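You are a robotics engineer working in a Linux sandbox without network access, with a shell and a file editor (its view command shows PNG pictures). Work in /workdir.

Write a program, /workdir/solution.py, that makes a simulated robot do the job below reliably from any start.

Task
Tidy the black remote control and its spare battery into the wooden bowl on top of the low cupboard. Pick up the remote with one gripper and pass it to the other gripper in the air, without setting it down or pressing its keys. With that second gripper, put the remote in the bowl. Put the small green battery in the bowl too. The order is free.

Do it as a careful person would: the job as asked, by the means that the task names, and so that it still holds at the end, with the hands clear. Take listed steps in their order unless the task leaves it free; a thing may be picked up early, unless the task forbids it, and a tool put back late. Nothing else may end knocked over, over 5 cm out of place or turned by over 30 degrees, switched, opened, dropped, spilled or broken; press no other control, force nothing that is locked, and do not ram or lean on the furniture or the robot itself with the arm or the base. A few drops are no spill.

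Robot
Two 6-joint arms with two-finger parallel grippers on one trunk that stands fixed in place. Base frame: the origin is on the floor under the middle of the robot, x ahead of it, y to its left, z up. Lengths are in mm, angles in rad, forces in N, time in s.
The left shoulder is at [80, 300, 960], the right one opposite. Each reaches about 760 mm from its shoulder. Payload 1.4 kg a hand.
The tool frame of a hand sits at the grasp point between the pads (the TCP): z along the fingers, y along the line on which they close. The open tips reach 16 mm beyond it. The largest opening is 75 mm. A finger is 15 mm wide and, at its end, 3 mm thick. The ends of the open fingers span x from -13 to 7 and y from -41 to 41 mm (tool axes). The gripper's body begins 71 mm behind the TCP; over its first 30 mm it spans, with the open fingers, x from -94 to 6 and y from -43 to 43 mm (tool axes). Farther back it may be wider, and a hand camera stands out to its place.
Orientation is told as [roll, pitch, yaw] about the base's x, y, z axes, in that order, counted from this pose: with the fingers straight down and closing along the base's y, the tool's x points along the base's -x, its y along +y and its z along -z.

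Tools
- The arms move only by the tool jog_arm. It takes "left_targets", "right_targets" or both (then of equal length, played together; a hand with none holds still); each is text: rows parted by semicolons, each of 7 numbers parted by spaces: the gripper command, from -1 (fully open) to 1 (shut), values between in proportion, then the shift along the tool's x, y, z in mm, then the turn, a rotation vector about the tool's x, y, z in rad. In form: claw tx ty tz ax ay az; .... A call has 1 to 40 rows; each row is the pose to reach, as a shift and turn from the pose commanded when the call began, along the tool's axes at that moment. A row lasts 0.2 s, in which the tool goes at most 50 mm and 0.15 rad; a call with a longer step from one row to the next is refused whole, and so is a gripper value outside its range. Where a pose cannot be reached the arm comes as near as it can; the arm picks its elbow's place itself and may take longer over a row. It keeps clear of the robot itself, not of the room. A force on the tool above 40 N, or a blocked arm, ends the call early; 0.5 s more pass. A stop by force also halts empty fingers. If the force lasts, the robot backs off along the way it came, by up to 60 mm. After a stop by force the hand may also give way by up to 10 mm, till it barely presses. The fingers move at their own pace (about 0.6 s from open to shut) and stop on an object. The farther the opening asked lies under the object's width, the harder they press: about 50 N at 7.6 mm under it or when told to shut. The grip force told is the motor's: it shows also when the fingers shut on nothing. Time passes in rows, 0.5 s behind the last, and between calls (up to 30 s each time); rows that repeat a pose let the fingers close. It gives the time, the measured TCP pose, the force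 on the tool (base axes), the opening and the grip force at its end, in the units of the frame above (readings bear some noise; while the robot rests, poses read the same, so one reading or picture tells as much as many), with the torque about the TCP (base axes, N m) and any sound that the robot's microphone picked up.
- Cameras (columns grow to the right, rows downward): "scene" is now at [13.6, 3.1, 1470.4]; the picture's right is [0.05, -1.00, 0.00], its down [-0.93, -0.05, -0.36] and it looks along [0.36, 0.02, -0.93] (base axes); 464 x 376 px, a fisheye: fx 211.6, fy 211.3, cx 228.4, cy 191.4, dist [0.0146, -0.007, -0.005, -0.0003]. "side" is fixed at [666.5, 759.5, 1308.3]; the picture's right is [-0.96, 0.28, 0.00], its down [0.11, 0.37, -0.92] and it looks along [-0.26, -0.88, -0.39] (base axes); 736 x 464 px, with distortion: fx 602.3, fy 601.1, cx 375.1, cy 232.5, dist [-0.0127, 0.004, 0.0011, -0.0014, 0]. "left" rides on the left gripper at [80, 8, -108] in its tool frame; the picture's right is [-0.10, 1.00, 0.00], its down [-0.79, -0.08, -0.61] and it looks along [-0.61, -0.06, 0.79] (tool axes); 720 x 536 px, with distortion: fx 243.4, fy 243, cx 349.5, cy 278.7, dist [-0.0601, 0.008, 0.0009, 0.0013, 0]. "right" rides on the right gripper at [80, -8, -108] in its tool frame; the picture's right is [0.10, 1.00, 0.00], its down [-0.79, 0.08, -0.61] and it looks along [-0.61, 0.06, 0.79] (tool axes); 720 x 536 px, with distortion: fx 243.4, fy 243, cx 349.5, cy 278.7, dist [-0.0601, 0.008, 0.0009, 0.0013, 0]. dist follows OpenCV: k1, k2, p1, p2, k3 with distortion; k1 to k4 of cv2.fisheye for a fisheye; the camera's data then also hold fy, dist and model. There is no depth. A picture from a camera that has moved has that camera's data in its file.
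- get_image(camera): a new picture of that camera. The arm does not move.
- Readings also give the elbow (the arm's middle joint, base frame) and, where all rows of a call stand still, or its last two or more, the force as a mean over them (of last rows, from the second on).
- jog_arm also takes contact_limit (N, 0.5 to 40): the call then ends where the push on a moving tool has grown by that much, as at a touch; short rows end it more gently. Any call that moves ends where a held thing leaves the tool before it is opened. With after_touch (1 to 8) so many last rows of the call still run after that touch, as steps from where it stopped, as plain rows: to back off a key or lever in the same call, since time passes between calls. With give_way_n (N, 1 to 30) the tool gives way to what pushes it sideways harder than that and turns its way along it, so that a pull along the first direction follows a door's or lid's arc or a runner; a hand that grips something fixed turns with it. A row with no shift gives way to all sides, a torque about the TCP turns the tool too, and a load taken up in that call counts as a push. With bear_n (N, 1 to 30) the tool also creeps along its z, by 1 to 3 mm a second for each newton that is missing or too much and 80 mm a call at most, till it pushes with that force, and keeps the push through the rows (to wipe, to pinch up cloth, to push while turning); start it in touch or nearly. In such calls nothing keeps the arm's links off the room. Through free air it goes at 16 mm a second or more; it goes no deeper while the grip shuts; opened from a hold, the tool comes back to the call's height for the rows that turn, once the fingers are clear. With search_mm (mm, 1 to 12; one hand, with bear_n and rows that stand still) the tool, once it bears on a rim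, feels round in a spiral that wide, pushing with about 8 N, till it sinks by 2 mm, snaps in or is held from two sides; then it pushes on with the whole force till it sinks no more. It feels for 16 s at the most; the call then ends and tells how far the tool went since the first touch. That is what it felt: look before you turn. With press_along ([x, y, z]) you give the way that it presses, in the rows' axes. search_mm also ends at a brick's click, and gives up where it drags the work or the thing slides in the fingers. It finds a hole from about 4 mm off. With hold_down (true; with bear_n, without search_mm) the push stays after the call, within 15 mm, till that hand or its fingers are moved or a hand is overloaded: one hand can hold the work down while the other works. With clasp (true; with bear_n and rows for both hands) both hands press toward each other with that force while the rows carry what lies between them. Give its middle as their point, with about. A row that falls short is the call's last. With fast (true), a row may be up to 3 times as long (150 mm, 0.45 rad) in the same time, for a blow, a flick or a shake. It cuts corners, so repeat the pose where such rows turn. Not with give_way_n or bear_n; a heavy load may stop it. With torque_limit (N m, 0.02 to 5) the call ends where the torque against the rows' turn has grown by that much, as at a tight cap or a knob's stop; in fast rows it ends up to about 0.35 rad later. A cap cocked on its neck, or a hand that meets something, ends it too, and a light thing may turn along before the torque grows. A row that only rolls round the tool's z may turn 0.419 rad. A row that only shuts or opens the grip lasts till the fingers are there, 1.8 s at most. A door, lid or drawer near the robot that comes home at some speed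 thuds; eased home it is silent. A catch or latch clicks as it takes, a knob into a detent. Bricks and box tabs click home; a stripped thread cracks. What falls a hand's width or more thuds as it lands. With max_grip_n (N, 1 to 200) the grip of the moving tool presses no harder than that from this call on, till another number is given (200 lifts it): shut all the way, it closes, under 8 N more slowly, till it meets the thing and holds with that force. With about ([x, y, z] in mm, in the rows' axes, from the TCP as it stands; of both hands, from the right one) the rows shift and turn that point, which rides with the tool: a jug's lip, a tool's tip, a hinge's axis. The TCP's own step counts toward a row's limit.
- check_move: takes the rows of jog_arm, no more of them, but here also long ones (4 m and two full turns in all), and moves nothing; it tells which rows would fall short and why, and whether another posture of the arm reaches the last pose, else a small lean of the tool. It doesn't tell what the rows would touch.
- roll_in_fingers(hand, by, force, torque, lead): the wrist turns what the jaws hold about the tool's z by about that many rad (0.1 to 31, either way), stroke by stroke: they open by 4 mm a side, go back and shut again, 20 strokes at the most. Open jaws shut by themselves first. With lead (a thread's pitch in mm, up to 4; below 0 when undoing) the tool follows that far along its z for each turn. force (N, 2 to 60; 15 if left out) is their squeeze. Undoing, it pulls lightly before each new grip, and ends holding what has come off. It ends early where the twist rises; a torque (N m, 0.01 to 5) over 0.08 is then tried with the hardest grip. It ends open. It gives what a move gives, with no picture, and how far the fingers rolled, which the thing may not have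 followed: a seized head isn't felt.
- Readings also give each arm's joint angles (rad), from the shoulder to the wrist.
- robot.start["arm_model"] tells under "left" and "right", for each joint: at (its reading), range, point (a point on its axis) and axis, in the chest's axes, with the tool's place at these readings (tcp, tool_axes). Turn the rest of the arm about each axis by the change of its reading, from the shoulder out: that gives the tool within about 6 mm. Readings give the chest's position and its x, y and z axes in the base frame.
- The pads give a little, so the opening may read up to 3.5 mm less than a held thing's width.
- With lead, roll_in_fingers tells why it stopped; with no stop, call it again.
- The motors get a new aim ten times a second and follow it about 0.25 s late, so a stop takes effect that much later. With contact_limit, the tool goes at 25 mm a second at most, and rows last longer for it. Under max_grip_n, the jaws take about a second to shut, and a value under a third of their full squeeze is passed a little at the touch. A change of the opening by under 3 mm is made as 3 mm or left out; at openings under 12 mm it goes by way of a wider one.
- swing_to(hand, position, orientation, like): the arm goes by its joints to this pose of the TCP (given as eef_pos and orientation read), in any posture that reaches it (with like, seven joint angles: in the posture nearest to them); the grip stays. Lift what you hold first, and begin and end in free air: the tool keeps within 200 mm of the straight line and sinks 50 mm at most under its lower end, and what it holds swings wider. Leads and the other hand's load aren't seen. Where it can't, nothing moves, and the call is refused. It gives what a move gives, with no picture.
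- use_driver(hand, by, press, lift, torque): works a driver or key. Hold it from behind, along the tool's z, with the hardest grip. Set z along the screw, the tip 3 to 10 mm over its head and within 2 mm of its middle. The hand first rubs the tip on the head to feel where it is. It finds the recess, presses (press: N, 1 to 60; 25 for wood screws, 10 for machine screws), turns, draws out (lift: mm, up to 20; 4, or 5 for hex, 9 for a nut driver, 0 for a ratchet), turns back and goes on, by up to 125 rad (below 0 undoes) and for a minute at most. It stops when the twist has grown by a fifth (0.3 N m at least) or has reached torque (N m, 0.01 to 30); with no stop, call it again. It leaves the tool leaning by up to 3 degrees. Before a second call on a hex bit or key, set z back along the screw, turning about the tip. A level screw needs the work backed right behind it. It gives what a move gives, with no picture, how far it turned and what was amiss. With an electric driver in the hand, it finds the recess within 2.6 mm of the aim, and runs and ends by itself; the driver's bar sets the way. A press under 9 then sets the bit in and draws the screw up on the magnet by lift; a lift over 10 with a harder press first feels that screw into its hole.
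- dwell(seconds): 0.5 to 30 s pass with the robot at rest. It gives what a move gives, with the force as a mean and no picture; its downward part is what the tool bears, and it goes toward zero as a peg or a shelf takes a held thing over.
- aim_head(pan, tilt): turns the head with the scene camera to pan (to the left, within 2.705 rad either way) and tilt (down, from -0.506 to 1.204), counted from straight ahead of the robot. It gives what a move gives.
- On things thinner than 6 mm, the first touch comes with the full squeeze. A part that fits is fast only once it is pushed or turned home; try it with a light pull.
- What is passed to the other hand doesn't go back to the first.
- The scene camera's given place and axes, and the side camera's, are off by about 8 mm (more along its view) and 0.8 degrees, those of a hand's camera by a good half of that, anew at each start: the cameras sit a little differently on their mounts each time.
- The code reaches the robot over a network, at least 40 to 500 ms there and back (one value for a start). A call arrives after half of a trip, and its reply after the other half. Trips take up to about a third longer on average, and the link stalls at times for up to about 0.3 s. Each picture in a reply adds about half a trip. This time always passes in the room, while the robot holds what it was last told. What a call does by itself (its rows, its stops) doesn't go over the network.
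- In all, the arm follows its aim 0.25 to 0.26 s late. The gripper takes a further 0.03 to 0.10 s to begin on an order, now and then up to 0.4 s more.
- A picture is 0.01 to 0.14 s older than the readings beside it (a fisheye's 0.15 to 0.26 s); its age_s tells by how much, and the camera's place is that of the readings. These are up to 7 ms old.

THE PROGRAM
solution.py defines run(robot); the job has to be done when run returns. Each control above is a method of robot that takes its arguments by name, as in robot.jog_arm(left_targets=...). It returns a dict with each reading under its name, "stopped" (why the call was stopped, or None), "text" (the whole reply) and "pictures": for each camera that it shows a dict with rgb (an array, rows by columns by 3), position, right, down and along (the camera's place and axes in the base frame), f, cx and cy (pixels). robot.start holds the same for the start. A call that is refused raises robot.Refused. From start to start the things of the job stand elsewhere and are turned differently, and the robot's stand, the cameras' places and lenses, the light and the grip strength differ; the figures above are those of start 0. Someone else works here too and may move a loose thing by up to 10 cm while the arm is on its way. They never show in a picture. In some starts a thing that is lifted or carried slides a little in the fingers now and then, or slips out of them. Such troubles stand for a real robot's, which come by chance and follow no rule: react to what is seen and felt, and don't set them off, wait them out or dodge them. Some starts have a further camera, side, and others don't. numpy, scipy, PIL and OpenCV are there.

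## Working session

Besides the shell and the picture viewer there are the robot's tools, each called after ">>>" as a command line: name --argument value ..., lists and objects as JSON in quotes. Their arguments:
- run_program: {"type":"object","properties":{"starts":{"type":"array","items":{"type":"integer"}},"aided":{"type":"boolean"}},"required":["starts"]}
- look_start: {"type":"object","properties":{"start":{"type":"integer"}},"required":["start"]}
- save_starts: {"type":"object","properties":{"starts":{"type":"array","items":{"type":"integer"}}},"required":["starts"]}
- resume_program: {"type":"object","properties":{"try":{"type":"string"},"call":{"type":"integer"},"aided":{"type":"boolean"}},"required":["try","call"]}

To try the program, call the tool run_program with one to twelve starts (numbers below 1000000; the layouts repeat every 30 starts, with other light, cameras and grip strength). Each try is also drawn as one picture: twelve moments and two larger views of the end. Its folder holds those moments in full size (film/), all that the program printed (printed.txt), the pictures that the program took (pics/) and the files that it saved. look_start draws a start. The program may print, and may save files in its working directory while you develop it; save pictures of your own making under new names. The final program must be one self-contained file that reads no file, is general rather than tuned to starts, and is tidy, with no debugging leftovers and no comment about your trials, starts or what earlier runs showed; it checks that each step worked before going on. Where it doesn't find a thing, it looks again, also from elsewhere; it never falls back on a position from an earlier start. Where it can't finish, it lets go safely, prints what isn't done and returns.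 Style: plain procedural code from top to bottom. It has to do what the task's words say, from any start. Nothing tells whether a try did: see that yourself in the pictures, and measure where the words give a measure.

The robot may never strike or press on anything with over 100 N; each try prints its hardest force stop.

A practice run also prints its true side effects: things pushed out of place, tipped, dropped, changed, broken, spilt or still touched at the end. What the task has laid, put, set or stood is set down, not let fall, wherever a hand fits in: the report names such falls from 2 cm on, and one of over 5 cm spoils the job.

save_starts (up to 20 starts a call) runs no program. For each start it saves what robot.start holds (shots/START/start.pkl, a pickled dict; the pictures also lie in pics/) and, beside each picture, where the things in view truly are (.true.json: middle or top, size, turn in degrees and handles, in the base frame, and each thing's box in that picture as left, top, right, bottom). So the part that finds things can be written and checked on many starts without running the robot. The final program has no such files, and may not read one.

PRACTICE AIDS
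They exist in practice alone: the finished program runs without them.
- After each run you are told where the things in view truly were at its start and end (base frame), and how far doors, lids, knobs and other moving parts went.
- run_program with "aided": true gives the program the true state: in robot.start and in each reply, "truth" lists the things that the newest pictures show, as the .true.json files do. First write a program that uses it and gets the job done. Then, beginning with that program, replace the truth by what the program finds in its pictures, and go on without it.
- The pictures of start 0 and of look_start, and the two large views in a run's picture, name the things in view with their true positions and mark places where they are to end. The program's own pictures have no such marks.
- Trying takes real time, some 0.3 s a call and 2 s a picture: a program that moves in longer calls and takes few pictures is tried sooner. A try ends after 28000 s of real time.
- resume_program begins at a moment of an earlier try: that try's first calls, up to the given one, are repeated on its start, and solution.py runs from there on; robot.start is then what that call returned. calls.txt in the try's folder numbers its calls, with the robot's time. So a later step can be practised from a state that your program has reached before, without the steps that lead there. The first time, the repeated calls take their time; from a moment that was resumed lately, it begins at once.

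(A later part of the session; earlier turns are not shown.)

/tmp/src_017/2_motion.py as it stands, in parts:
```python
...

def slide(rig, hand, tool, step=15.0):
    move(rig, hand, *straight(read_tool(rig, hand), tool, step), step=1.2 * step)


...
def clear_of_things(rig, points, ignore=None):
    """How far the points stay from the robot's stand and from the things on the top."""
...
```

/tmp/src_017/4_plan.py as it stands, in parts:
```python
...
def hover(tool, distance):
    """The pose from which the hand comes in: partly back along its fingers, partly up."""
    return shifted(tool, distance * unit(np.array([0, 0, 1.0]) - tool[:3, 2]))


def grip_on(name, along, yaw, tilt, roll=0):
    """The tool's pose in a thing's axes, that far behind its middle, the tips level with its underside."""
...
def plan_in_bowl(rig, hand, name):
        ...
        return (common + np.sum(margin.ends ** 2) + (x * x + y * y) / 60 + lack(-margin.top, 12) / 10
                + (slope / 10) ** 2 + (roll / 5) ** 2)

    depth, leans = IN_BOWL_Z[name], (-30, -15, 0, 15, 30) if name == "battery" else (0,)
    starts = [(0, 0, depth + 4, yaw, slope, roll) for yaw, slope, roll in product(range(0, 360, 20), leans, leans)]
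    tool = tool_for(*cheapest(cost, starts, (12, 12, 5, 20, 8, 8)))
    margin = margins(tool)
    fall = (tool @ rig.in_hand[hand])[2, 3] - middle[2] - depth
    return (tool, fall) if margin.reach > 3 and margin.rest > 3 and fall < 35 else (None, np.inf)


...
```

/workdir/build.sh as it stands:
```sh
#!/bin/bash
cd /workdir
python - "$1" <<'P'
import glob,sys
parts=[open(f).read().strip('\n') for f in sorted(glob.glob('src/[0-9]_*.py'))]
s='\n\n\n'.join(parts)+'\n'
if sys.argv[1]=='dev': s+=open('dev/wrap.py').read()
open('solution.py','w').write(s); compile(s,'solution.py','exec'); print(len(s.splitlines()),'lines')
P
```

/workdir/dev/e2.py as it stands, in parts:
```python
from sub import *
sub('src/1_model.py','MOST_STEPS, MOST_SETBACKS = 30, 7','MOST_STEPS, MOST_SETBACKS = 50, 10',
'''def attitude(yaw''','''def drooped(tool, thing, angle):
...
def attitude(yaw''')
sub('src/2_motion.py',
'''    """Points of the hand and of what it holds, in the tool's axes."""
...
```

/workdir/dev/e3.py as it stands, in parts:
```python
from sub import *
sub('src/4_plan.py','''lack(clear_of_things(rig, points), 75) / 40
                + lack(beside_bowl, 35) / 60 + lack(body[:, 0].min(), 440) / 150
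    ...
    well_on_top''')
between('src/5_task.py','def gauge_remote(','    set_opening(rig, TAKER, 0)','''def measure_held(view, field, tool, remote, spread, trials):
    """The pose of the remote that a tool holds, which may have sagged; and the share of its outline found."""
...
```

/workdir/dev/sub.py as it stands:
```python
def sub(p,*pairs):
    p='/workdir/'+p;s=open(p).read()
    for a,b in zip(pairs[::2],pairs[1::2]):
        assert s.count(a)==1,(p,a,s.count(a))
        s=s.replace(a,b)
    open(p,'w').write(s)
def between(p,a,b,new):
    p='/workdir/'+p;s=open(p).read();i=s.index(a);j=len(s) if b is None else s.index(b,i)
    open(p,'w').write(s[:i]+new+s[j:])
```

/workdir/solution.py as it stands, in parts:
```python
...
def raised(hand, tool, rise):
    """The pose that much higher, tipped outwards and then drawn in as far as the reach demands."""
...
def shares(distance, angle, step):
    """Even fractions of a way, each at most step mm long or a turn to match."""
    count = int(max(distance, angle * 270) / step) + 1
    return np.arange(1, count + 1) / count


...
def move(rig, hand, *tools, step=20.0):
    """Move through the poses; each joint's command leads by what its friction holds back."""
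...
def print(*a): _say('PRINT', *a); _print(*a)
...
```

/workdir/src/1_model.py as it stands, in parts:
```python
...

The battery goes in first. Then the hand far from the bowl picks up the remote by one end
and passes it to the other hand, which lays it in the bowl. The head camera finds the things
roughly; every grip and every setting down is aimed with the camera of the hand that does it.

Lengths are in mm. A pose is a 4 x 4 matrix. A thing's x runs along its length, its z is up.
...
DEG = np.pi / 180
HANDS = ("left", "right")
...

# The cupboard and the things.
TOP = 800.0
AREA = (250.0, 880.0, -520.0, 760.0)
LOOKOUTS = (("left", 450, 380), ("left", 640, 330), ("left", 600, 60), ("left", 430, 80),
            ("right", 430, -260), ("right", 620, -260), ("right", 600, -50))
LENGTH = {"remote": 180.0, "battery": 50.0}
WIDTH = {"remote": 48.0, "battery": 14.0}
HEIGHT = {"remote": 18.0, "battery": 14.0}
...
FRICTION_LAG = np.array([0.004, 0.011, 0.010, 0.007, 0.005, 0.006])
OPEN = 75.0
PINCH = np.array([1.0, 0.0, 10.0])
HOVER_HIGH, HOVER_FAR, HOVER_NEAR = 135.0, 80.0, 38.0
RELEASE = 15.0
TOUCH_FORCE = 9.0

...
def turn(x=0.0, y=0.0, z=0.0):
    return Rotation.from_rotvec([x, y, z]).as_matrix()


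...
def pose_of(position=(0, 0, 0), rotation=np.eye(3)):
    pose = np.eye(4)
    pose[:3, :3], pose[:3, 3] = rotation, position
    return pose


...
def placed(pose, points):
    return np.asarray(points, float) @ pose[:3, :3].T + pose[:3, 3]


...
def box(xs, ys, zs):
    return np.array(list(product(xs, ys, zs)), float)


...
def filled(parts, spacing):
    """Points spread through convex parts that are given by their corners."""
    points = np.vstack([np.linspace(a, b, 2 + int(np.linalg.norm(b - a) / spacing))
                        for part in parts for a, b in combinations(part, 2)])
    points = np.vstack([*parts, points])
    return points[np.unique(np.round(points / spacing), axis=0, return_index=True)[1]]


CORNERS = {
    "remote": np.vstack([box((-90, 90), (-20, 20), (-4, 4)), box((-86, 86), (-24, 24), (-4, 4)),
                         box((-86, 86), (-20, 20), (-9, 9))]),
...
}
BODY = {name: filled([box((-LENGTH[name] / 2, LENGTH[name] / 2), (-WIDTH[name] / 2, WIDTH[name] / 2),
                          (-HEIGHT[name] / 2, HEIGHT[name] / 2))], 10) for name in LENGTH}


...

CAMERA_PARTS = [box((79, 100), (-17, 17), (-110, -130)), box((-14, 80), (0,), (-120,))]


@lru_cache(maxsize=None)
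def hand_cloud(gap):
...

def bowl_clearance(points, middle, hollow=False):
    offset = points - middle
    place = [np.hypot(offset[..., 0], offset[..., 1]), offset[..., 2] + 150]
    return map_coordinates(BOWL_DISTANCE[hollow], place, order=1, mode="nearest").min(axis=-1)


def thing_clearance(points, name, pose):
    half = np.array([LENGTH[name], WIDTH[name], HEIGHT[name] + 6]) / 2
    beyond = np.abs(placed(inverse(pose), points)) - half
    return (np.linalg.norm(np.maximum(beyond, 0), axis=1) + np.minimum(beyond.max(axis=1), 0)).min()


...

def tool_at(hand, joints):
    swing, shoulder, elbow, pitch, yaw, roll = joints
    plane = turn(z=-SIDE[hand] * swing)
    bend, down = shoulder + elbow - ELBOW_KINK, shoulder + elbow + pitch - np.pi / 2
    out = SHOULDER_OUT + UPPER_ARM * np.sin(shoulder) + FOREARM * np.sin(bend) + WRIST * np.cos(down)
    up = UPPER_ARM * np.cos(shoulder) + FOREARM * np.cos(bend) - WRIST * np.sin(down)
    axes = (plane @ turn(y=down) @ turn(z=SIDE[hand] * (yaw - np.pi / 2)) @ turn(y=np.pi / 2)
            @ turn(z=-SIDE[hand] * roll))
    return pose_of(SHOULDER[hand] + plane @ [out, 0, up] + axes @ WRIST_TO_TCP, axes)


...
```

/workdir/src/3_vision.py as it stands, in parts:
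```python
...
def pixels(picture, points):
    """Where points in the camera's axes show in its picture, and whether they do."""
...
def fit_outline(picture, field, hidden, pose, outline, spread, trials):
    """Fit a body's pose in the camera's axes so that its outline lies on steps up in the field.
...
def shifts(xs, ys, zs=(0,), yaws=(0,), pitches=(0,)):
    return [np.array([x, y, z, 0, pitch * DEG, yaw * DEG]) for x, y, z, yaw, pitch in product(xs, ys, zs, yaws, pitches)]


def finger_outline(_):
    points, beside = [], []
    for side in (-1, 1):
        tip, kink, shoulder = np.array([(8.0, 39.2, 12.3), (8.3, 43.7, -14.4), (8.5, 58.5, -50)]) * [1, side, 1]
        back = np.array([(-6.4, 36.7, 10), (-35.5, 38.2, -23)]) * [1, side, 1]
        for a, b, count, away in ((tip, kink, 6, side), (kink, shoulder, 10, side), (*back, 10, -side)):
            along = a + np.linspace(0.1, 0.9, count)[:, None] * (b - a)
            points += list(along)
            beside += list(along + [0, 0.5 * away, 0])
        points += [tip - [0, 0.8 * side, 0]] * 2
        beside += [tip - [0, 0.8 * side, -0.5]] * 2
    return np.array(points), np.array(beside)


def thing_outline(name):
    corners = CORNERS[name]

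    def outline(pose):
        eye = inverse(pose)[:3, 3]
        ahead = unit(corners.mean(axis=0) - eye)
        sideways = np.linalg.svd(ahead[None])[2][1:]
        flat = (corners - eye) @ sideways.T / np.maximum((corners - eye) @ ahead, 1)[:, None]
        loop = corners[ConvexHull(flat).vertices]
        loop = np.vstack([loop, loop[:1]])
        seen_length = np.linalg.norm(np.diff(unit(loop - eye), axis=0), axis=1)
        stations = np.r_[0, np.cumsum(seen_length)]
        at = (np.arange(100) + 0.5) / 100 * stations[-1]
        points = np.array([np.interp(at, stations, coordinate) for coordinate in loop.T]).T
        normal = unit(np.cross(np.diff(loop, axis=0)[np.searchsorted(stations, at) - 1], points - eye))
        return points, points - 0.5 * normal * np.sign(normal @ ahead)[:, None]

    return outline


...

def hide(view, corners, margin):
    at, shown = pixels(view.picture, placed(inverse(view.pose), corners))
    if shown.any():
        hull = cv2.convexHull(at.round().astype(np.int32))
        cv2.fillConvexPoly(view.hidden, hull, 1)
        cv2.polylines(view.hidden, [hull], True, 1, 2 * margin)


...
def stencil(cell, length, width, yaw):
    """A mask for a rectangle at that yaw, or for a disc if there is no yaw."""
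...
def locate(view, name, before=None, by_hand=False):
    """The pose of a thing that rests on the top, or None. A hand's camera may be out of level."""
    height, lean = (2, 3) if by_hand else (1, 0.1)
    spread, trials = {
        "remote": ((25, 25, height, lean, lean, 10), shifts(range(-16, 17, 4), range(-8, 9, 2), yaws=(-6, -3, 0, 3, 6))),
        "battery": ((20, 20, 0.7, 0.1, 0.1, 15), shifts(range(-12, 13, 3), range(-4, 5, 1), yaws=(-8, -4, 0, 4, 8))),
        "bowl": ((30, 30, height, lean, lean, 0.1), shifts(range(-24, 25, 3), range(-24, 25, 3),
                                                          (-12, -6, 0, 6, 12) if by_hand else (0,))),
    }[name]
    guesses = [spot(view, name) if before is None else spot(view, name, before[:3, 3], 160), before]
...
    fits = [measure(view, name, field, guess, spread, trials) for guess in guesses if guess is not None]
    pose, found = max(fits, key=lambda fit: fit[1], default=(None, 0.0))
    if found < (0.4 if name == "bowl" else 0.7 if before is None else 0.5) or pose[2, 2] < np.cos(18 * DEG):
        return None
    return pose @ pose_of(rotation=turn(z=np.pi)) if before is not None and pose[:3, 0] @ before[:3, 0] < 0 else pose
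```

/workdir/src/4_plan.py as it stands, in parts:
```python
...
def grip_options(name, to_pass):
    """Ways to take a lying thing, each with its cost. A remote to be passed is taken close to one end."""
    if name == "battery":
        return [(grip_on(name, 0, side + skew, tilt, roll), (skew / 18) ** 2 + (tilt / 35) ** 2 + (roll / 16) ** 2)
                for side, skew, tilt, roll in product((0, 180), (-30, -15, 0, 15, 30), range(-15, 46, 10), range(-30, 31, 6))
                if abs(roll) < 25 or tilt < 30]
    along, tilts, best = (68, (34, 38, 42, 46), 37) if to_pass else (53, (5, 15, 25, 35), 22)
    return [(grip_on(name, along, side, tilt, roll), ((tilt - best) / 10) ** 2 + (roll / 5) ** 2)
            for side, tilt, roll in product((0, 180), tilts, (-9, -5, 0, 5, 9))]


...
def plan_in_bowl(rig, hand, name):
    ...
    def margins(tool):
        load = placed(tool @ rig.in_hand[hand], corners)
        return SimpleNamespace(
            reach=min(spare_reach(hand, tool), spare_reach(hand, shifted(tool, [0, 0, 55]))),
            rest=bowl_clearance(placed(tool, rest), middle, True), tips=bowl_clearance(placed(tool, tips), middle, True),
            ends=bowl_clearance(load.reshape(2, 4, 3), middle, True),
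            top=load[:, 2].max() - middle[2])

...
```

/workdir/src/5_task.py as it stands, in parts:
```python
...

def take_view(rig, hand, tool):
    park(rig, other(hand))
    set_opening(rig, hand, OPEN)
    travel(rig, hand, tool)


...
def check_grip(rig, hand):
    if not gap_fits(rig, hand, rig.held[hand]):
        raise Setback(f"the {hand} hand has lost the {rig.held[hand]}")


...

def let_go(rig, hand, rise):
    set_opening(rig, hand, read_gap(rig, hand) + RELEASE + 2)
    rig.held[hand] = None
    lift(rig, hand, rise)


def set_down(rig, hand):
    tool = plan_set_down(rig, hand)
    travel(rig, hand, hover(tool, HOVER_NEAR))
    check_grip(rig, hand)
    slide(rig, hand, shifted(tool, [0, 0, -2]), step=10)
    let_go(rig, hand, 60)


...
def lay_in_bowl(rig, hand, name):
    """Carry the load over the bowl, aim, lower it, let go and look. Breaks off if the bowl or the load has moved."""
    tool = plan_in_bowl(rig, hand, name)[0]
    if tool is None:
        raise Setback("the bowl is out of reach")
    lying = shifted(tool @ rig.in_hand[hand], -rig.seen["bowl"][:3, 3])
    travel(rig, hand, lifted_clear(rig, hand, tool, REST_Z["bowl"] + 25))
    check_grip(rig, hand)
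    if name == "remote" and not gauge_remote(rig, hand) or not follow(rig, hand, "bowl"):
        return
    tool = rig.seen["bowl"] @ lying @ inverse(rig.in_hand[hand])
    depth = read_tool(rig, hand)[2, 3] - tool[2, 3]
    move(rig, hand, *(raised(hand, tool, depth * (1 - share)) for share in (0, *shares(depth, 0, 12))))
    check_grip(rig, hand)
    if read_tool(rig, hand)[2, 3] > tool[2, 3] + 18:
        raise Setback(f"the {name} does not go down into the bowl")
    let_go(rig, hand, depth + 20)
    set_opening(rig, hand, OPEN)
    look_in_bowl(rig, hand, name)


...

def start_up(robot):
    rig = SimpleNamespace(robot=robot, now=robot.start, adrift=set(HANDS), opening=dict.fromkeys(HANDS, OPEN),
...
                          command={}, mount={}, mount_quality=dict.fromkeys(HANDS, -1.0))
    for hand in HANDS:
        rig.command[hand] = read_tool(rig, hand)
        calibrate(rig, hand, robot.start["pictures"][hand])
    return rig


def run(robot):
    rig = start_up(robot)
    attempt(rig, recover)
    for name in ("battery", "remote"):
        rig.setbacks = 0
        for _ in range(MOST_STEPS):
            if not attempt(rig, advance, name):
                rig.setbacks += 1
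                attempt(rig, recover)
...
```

```bash
cd /workdir/dev; python - <<'E'
from sub import *
sub('src/5_task.py','''    move(rig, hand, *(raised(hand, tool, depth * (1 - share)) for share in (0, *shares(depth, 0, 12))))
''','''    move(rig, hand, raised(hand, tool, depth))
    check_grip(rig, hand)
    move(rig, hand, *(raised(hand, tool, depth * (1 - share)) for share in shares(depth, 0, 12)))
''')
sub('src/4_plan.py','fall < 35','fall < 45')
E
cd ..; ./build.sh final; awk 'length>118 {print FILENAME":"FNR": "length": "$0}' src/*.py; python - <<'E'
import ast,re,collections
s=open('/workdir/solution.py').read();t=ast.parse(s)
names=collections.Counter(n.id for n in ast.walk(t) if isinstance(n,ast.Name) and isinstance(n.ctx,ast.Load))
defs=[n.name for n in t.body if isinstance(n,(ast.FunctionDef,ast.ClassDef))]
for n in t.body:
    if isinstance(n,ast.Assign):
        defs+=[x.id for tg in n.targets for x in ast.walk(tg) if isinstance(x,ast.Name)]
    if isinstance(n,(ast.Import,ast.ImportFrom)): defs+=[a.asname or a.name for a in n.names]
print('unused',[d for d in defs if not names[d]])
for f in ast.walk(t):
    if isinstance(f,ast.FunctionDef):
        st={n.id for n in ast.walk(f) if isinstance(n,ast.Name) and isinstance(n.ctx,ast.Store)}|{a.arg for a in f.args.args}
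        ld={n.id for n in ast.walk(f) if isinstance(n,ast.Name) and isinstance(n.ctx,ast.Load)}
        if st-ld-{'_'}: print(f.name,st-ld)
        sh=st&set(defs)
        if sh: print(' shadows',f.name,sh)
E
```

```text
1215 lines
src/3_vision.py:108: 121:     return [np.array([x, y, z, 0, pitch * DEG, yaw * DEG]) for x, y, z, yaw, pitch in product(xs, ys, zs, yaws, pitches)]
src/3_vision.py:189: 121:     beside_black = cv2.dilate((dark & (blue > 1.4 * red)).astype(np.uint8), stencil(cell, 30, 30, None).astype(np.uint8))
src/3_vision.py:217: 119:         inner, outer = stencil(flat.cell, length, width, yaw), stencil(flat.cell, length + border, width + border, yaw)
src/3_vision.py:241: 121:         "remote": ((25, 25, height, lean, lean, 10), shifts(range(-16, 17, 4), range(-8, 9, 2), yaws=(-6, -3, 0, 3, 6))),
src/4_plan.py:36: 125:                 for side, skew, tilt, roll in product((0, 180), (-30, -15, 0, 15, 30), range(-15, 46, 10), range(-30, 31, 6))
src/4_plan.py:90: 119:         room = min(clear_of_things(rig, placed(hover(tool, distance), cloud), name) for distance in (0, HOVER_FAR / 2))
src/4_plan.py:103: 132:     corners = box((-LENGTH[name] / 2, LENGTH[name] / 2), (-WIDTH[name] / 2, WIDTH[name] / 2), (-HEIGHT[name] / 2, HEIGHT[name] / 2))
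src/4_plan.py:112: 121:             rest=bowl_clearance(placed(tool, rest), middle, True), tips=bowl_clearance(placed(tool, tips), middle, True),
unused ['run']
```

```bash
cd /workdir/dev; python - <<'E'
from sub import *
sub('src/1_model.py','''BODY = {name: filled([box((-LENGTH[name] / 2, LENGTH[name] / 2), (-WIDTH[name] / 2, WIDTH[name] / 2),
                          (-HEIGHT[name] / 2, HEIGHT[name] / 2))], 10) for name in LENGTH}
''','''BOUNDS = {name: box((-1, 1), (-1, 1), (-1, 1)) * [LENGTH[name], WIDTH[name], HEIGHT[name]] / 2 for name in LENGTH}
BODY = {name: filled([BOUNDS[name]], 10) for name in LENGTH}
CAMERA_PARTS = [box((79, 100), (-17, 17), (-110, -130)), box((-14, 80), (0,), (-120,))]
''','''CAMERA_PARTS = [box((79, 100), (-17, 17), (-110, -130)), box((-14, 80), (0,), (-120,))]


@lru''','@lru',
'''CORNERS = {
''','''# ---------------------------------------------------------------- shapes

CORNERS = {
''',
'''# The cupboard and the things.
TOP = 800.0
''','''# The cupboard's top: its height, the area that is searched, and places to look at it from.
TOP = 800.0
''','''LENGTH = {"remote"''','''
# The things: their sizes, and the heights of their origins on the top and below the bowl's rim.
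LENGTH = {"remote"''','''OPEN = 75.0
PINCH''','''
# The hands: their openings, where the pads pinch, and the distances from which a grip is aimed.
OPEN, RELEASE = 75.0, 15.0
PINCH''','RELEASE = 15.0\n','',
'''The battery goes in first. Then the hand far from the bowl picks up the remote by one end
and passes it to the other hand, which lays it in the bowl. The head camera finds the things
roughly; every grip and every setting down is aimed with the camera of the hand that does it.
''','''The battery goes in first. Then the right hand picks up the remote by the sides of one end and
passes it to the left hand, which lays it in the bowl. The head camera finds the things roughly;
every grip and every laying in the bowl is aimed with the camera of the hand that does it.
''',
'''def tool_at(hand, joints):
''','''def tool_at(hand, joints):
    """The tool's pose for these joint angles."""
''',
'''def bowl_clearance(points, middle, hollow=False):
''','''def bowl_clearance(points, middle, hollow=False):
    """How far the points stay from the bowl: from its outside, or from its inner wall if hollow."""
''',
'''def thing_clearance(points, name, pose):
''','''def thing_clearance(points, name, pose):
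    """How far the points stay from a lying thing."""
''')
sub('src/2_motion.py','''def slide(rig, hand, tool, step=15.0):
''','''def slide(rig, hand, tool, step=15.0):
    """Go to a pose on a straight line."""
''')
sub('src/3_vision.py','''    return [np.array([x, y, z, 0, pitch * DEG, yaw * DEG]) for x, y, z, yaw, pitch in product(xs, ys, zs, yaws, pitches)]
''','''    """A grid of changes to a pose, from shifts in mm and turns in degrees."""
    return [np.array([x, y, z, 0, pitch * DEG, yaw * DEG])
            for x, y, z, yaw, pitch in product(xs, ys, zs, yaws, pitches)]
''','''    beside_black = cv2.dilate((dark & (blue > 1.4 * red)).astype(np.uint8), stencil(cell, 30, 30, None).astype(np.uint8))
''','''    black = dark & (blue > 1.4 * red)
    beside_black = cv2.dilate(black.astype(np.uint8), stencil(cell, 30, 30, None).astype(np.uint8))
''','''        inner, outer = stencil(flat.cell, length, width, yaw), stencil(flat.cell, length + border, width + border, yaw)
''','''        inner, outer = (stencil(flat.cell, length + extra, width + extra, yaw) for extra in (0, border))
''','''def finger_outline(_):
''','''def finger_outline(_):
    """The edges of the open fingers that their own camera shows, for fit_outline."""
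''','''def thing_outline(name):
''','''def thing_outline(name):
    """A function that gives the thing's outline as seen from a camera, for fit_outline."""
''','''def hide(view, corners, margin):
''','''def hide(view, corners, margin):
    """Mask a convex body in a view, with a margin in pixels."""
''')
between('src/3_vision.py','    spread, trials = {\n','    guesses = ','''    field, spread, trials = {
        "remote": (woodiness, (25, 25, height, lean, lean, 10),
                   shifts(range(-16, 17, 4), range(-8, 9, 2), yaws=range(-6, 7, 3))),
        "battery": (warmth, (20, 20, 0.7, 0.1, 0.1, 15),
                    shifts(range(-12, 13, 3), range(-4, 5, 1), yaws=range(-8, 9, 4))),
        "bowl": (paleness, (30, 30, height, lean, lean, 0.1),
                 shifts(range(-24, 25, 3), range(-24, 25, 3), range(-12, 13, 6) if by_hand else (0,))),
    }[name]
''')
sub('src/3_vision.py','''    field = {"remote": woodiness, "battery": warmth, "bowl": paleness}[name]
''','','''    return pose @ pose_of(rotation=turn(z=np.pi)) if before is not None and pose[:3, 0] @ before[:3, 0] < 0 else pose
''','''    end_for_end = before is not None and pose[:3, 0] @ before[:3, 0] < 0
    return pose @ pose_of(rotation=turn(z=np.pi)) if end_for_end else pose
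''')
sub('src/4_plan.py','''        return [(grip_on(name, 0, side + skew, tilt, roll), (skew / 18) ** 2 + (tilt / 35) ** 2 + (roll / 16) ** 2)
                for side, skew, tilt, roll in product((0, 180), (-30, -15, 0, 15, 30), range(-15, 46, 10), range(-30, 31, 6))
                if abs(roll) < 25 or tilt < 30]
''','''        angles = product((0, 180), range(-30, 31, 15), range(-15, 46, 10), range(-30, 31, 6))
        return [(grip_on(name, 0, side + skew, tilt, roll), (skew / 18) ** 2 + (tilt / 35) ** 2 + (roll / 16) ** 2)
                for side, skew, tilt, roll in angles if abs(roll) < 25 or tilt < 30]
''','''        room = min(clear_of_things(rig, placed(hover(tool, distance), cloud), name) for distance in (0, HOVER_FAR / 2))
''','''        room = min(clear_of_things(rig, placed(hover(tool, distance), cloud), name)
                   for distance in (0, HOVER_FAR / 2))
''','''    corners = box((-LENGTH[name] / 2, LENGTH[name] / 2), (-WIDTH[name] / 2, WIDTH[name] / 2), (-HEIGHT[name] / 2, HEIGHT[name] / 2))
''','','placed(tool @ rig.in_hand[hand], corners)','placed(tool @ rig.in_hand[hand], BOUNDS[name])',
'''middle, True), tips=bowl_clearance(''','''middle, True),
            tips=bowl_clearance(''')
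sub('src/5_task.py','''def take_view(rig, hand, tool):
''','''def take_view(rig, hand, tool):
    """Bring an empty hand to a pose for looking, with the other hand out of the way."""
''','''def let_go(rig, hand, rise):
''','''def let_go(rig, hand, rise):
    """Open just wide enough to free the load, and lift the hand off it."""
''','''def set_down(rig, hand):
''','''def set_down(rig, hand):
    """Lay the load on the top."""
''','''def start_up(robot):
    rig = SimpleNamespace(robot=robot, now=robot.start, adrift=set(HANDS), opening=dict.fromkeys(HANDS, OPEN),
                          held=dict.fromkeys(HANDS), in_hand={}, seen={}, ruled_out=[], done=set(), passed=False,
                          command={}, mount={}, mount_quality=dict.fromkeys(HANDS, -1.0))
''','''def start_up(robot):
    """All that the program keeps track of."""
    rig = SimpleNamespace(
        robot=robot,
        now=robot.start,                           # the latest readings
        command={},                                # each hand's commanded pose
        adrift=set(HANDS),                         # hands whose commanded pose is not known exactly
        opening=dict.fromkeys(HANDS, OPEN),        # each hand's commanded opening
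        mount={},                                  # each hand camera's pose in its tool's axes
        mount_quality=dict.fromkeys(HANDS, -1.0),  # how well that pose has been measured
        seen={},                                   # the poses of things that rest on the top
        ruled_out=[],                              # places where a close look found nothing
        held=dict.fromkeys(HANDS),                 # what each hand holds
        in_hand={},                                # its pose in the tool's axes
        passed=False,                              # whether the remote has changed hands
        done=set(),                                # things that have been seen in the bowl
        setbacks=0)                                # how many steps have failed for the current thing
''')
E
cd ..; ./build.sh final; awk 'length>118 {print FILENAME":"FNR": "length": "$0}' src/*.py; sed -n 1,60p solution.py; sed -n '/^def lay_in_bowl/,$p' solution.py
```

```text
1247 lines
"""Tidy the remote control and its spare battery into the wooden bowl.

The battery goes in first. Then the right hand picks up the remote by the sides of one end and
passes it to the left hand, which lays it in the bowl. The head camera finds the things roughly;
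every grip and every laying in the bowl is aimed with the camera of the hand that does it.

Lengths are in mm. A pose is a 4 x 4 matrix. A thing's x runs along its length, its z is up.
"""
from functools import lru_cache
from itertools import combinations, product
from types import SimpleNamespace

import cv2
import numpy as np
from scipy.ndimage import distance_transform_edt, map_coordinates
from scipy.optimize import least_squares, minimize
from scipy.spatial import ConvexHull, cKDTree
from scipy.spatial.transform import Rotation

DEG = np.pi / 180
HANDS = ("left", "right")
GIVER, TAKER = "right", "left"
MOST_STEPS, MOST_SETBACKS = 50, 10

# The cupboard's top: its height, the area that is searched, and places to look at it from.
TOP = 800.0
AREA = (250.0, 880.0, -520.0, 760.0)
LOOKOUTS = (("left", 450, 380), ("left", 640, 330), ("left", 600, 60), ("left", 430, 80),
            ("right", 430, -260), ("right", 620, -260), ("right", 600, -50))

# The things: their sizes, and the heights of their origins on the top and below the bowl's rim.
LENGTH = {"remote": 180.0, "battery": 50.0}
WIDTH = {"remote": 48.0, "battery": 14.0}
HEIGHT = {"remote": 18.0, "battery": 14.0}
REST_Z = {"remote": TOP + 9, "battery": TOP + 7, "bowl": TOP + 110}
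IN_BOWL_Z = {"remote": -29.0, "battery": -93.0}
# The bowl's profile as radius and height; its origin is the middle of the rim.
BOWL_OUTSIDE = np.array([(50, -110), (52, -100), (70, -85), (87, -65), (101, -40), (108, -12), (109, -2)], float)
BOWL_INSIDE = np.array([(0, -99), (33, -98), (50, -91), (65, -79), (81, -61), (94, -39), (101, -12), (102, 0)], float)

# The arms: shoulder, links, joint limits and the lag that friction leaves in each joint.
SIDE = {"left": 1.0, "right": -1.0}
SHOULDER = {hand: np.array([60.0, 300.0 * SIDE[hand], 960.0]) for hand in HANDS}
SHOULDER_OUT, UPPER_ARM, FOREARM, ELBOW_KINK, WRIST = 20.0, 264.0, 252.24, 0.2402, 74.0
WRIST_TO_TCP = np.array([44.0, 0.0, 166.3])
JOINT_LOW = np.array([-2.58, -1.53, 0.04, -1.53, 0.04, -2.05])
JOINT_HIGH = np.array([3.01, 2.05, 3.05, 1.53, 3.10, 2.05])
FRICTION_LAG = np.array([0.004, 0.011, 0.010, 0.007, 0.005, 0.006])

# The hands: their openings, where the pads pinch, and the distances from which a grip is aimed.
OPEN, RELEASE = 75.0, 15.0
PINCH = np.array([1.0, 0.0, 10.0])
HOVER_HIGH, HOVER_FAR, HOVER_NEAR = 135.0, 80.0, 38.0
TOUCH_FORCE = 9.0


class Setback(Exception):
    """A step did not work; the job goes on from a fresh look."""


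def lay_in_bowl(rig, hand, name):
    """Carry the load over the bowl, aim, lower it, let go and look. Breaks off if the bowl or the load has moved."""
    tool = plan_in_bowl(rig, hand, name)[0]
    if tool is None:
        raise Setback("the bowl is out of reach")
    lying = shifted(tool @ rig.in_hand[hand], -rig.seen["bowl"][:3, 3])
    travel(rig, hand, lifted_clear(rig, hand, tool, REST_Z["bowl"] + 25))
    check_grip(rig, hand)
    if name == "remote" and not gauge_remote(rig, hand) or not follow(rig, hand, "bowl"):
        return
    tool = rig.seen["bowl"] @ lying @ inverse(rig.in_hand[hand])
    depth = read_tool(rig, hand)[2, 3] - tool[2, 3]
    move(rig, hand, raised(hand, tool, depth))
    check_grip(rig, hand)
    move(rig, hand, *(raised(hand, tool, depth * (1 - share)) for share in shares(depth, 0, 12)))
    check_grip(rig, hand)
    if read_tool(rig, hand)[2, 3] > tool[2, 3] + 18:
        raise Setback(f"the {name} does not go down into the bowl")
    let_go(rig, hand, depth + 20)
    set_opening(rig, hand, OPEN)
    look_in_bowl(rig, hand, name)


# ---------------------------------------------------------------- the job

def battery_step(rig):
    """The next step for the battery. If the hand that has it cannot reach into the bowl, the other takes over."""
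    hand = holder(rig, "battery")
    if hand is None:
        place = rig.seen["battery"][:3, 3]
        hand = min(HANDS, key=lambda hand: (plan_grip(rig, hand, "battery")[0] + 5 * (hand == GIVER),
                                            np.linalg.norm(place - SHOULDER[hand])))
        fetch(rig, hand, "battery")
    elif hand == GIVER and plan_in_bowl(rig, hand, "battery")[1] > 13:
        set_down(rig, hand)
    else:
        lay_in_bowl(rig, hand, "battery")


def remote_step(rig):
    """The next step for the remote. Once passed, it does not go back to the first hand."""
    hand = holder(rig, "remote")
    if hand is None:
        fetch(rig, TAKER if rig.passed else GIVER, "remote")
    elif hand == GIVER:
        pass_remote(rig)
    else:
        lay_in_bowl(rig, hand, "remote")


def advance(rig, name):
    survey(rig, name)
    if name not in rig.done:
        {"battery": battery_step, "remote": remote_step}[name](rig)


def recover(rig):
    """Forget what may have moved, and bring the hands up into free air, the empty ones first."""
    rig.seen = {}
    for hand in HANDS:
        if rig.held[hand] and not gap_fits(rig, hand, rig.held[hand]):
            rig.held[hand] = None
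    for hand in sorted(HANDS, key=lambda hand: bool(rig.held[hand])):
        if not rig.held[hand] and rig.opening[hand] == 0:
            set_opening(rig, hand, read_gap(rig, hand) + RELEASE)
        lift(rig, hand, max(REST_Z["bowl"] + 70 - read_tool(rig, hand)[2, 3], 1))


def withdraw(rig):
    """Lay down whatever is still held, and take the hands away."""
    for hand in HANDS:
        if rig.held[hand]:
            survey(rig, "bowl")
            set_down(rig, hand)
        park(rig, hand)


def attempt(rig, step, *arguments):
    """Tells whether a step went through."""
    try:
        step(rig, *arguments)
    except (Setback, rig.robot.Refused) as trouble:
        print(f"Setback: {trouble}")
        return False
    return True


def start_up(robot):
    """All that the program keeps track of."""
    rig = SimpleNamespace(
        robot=robot,
        now=robot.start,                           # the latest readings
        command={},                                # each hand's commanded pose
        adrift=set(HANDS),                         # hands whose commanded pose is not known exactly
        opening=dict.fromkeys(HANDS, OPEN),        # each hand's commanded opening
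        mount={},                                  # each hand camera's pose in its tool's axes
        mount_quality=dict.fromkeys(HANDS, -1.0),  # how well that pose has been measured
        seen={},                                   # the poses of things that rest on the top
        ruled_out=[],                              # places where a close look found nothing
        held=dict.fromkeys(HANDS),                 # what each hand holds
        in_hand={},                                # its pose in the tool's axes
        passed=False,                              # whether the remote has changed hands
        done=set(),                                # things that have been seen in the bowl
        setbacks=0)                                # how many steps have failed for the current thing
    for hand in HANDS:
        rig.command[hand] = read_tool(rig, hand)
        calibrate(rig, hand, robot.start["pictures"][hand])
    return rig


def run(robot):
    rig = start_up(robot)
    attempt(rig, recover)
    for name in ("battery", "remote"):
        rig.setbacks = 0
        for _ in range(MOST_STEPS):
            if not attempt(rig, advance, name):
                rig.setbacks += 1
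                attempt(rig, recover)
            if name in rig.done or rig.setbacks == MOST_SETBACKS:
                break
        for _ in range(3):
            if attempt(rig, withdraw):
                break
            attempt(rig, recover)
    for name in LENGTH:
        print(f"The {name} is in the bowl." if name in rig.done else f"Not done: the {name} is not in the bowl.")
```

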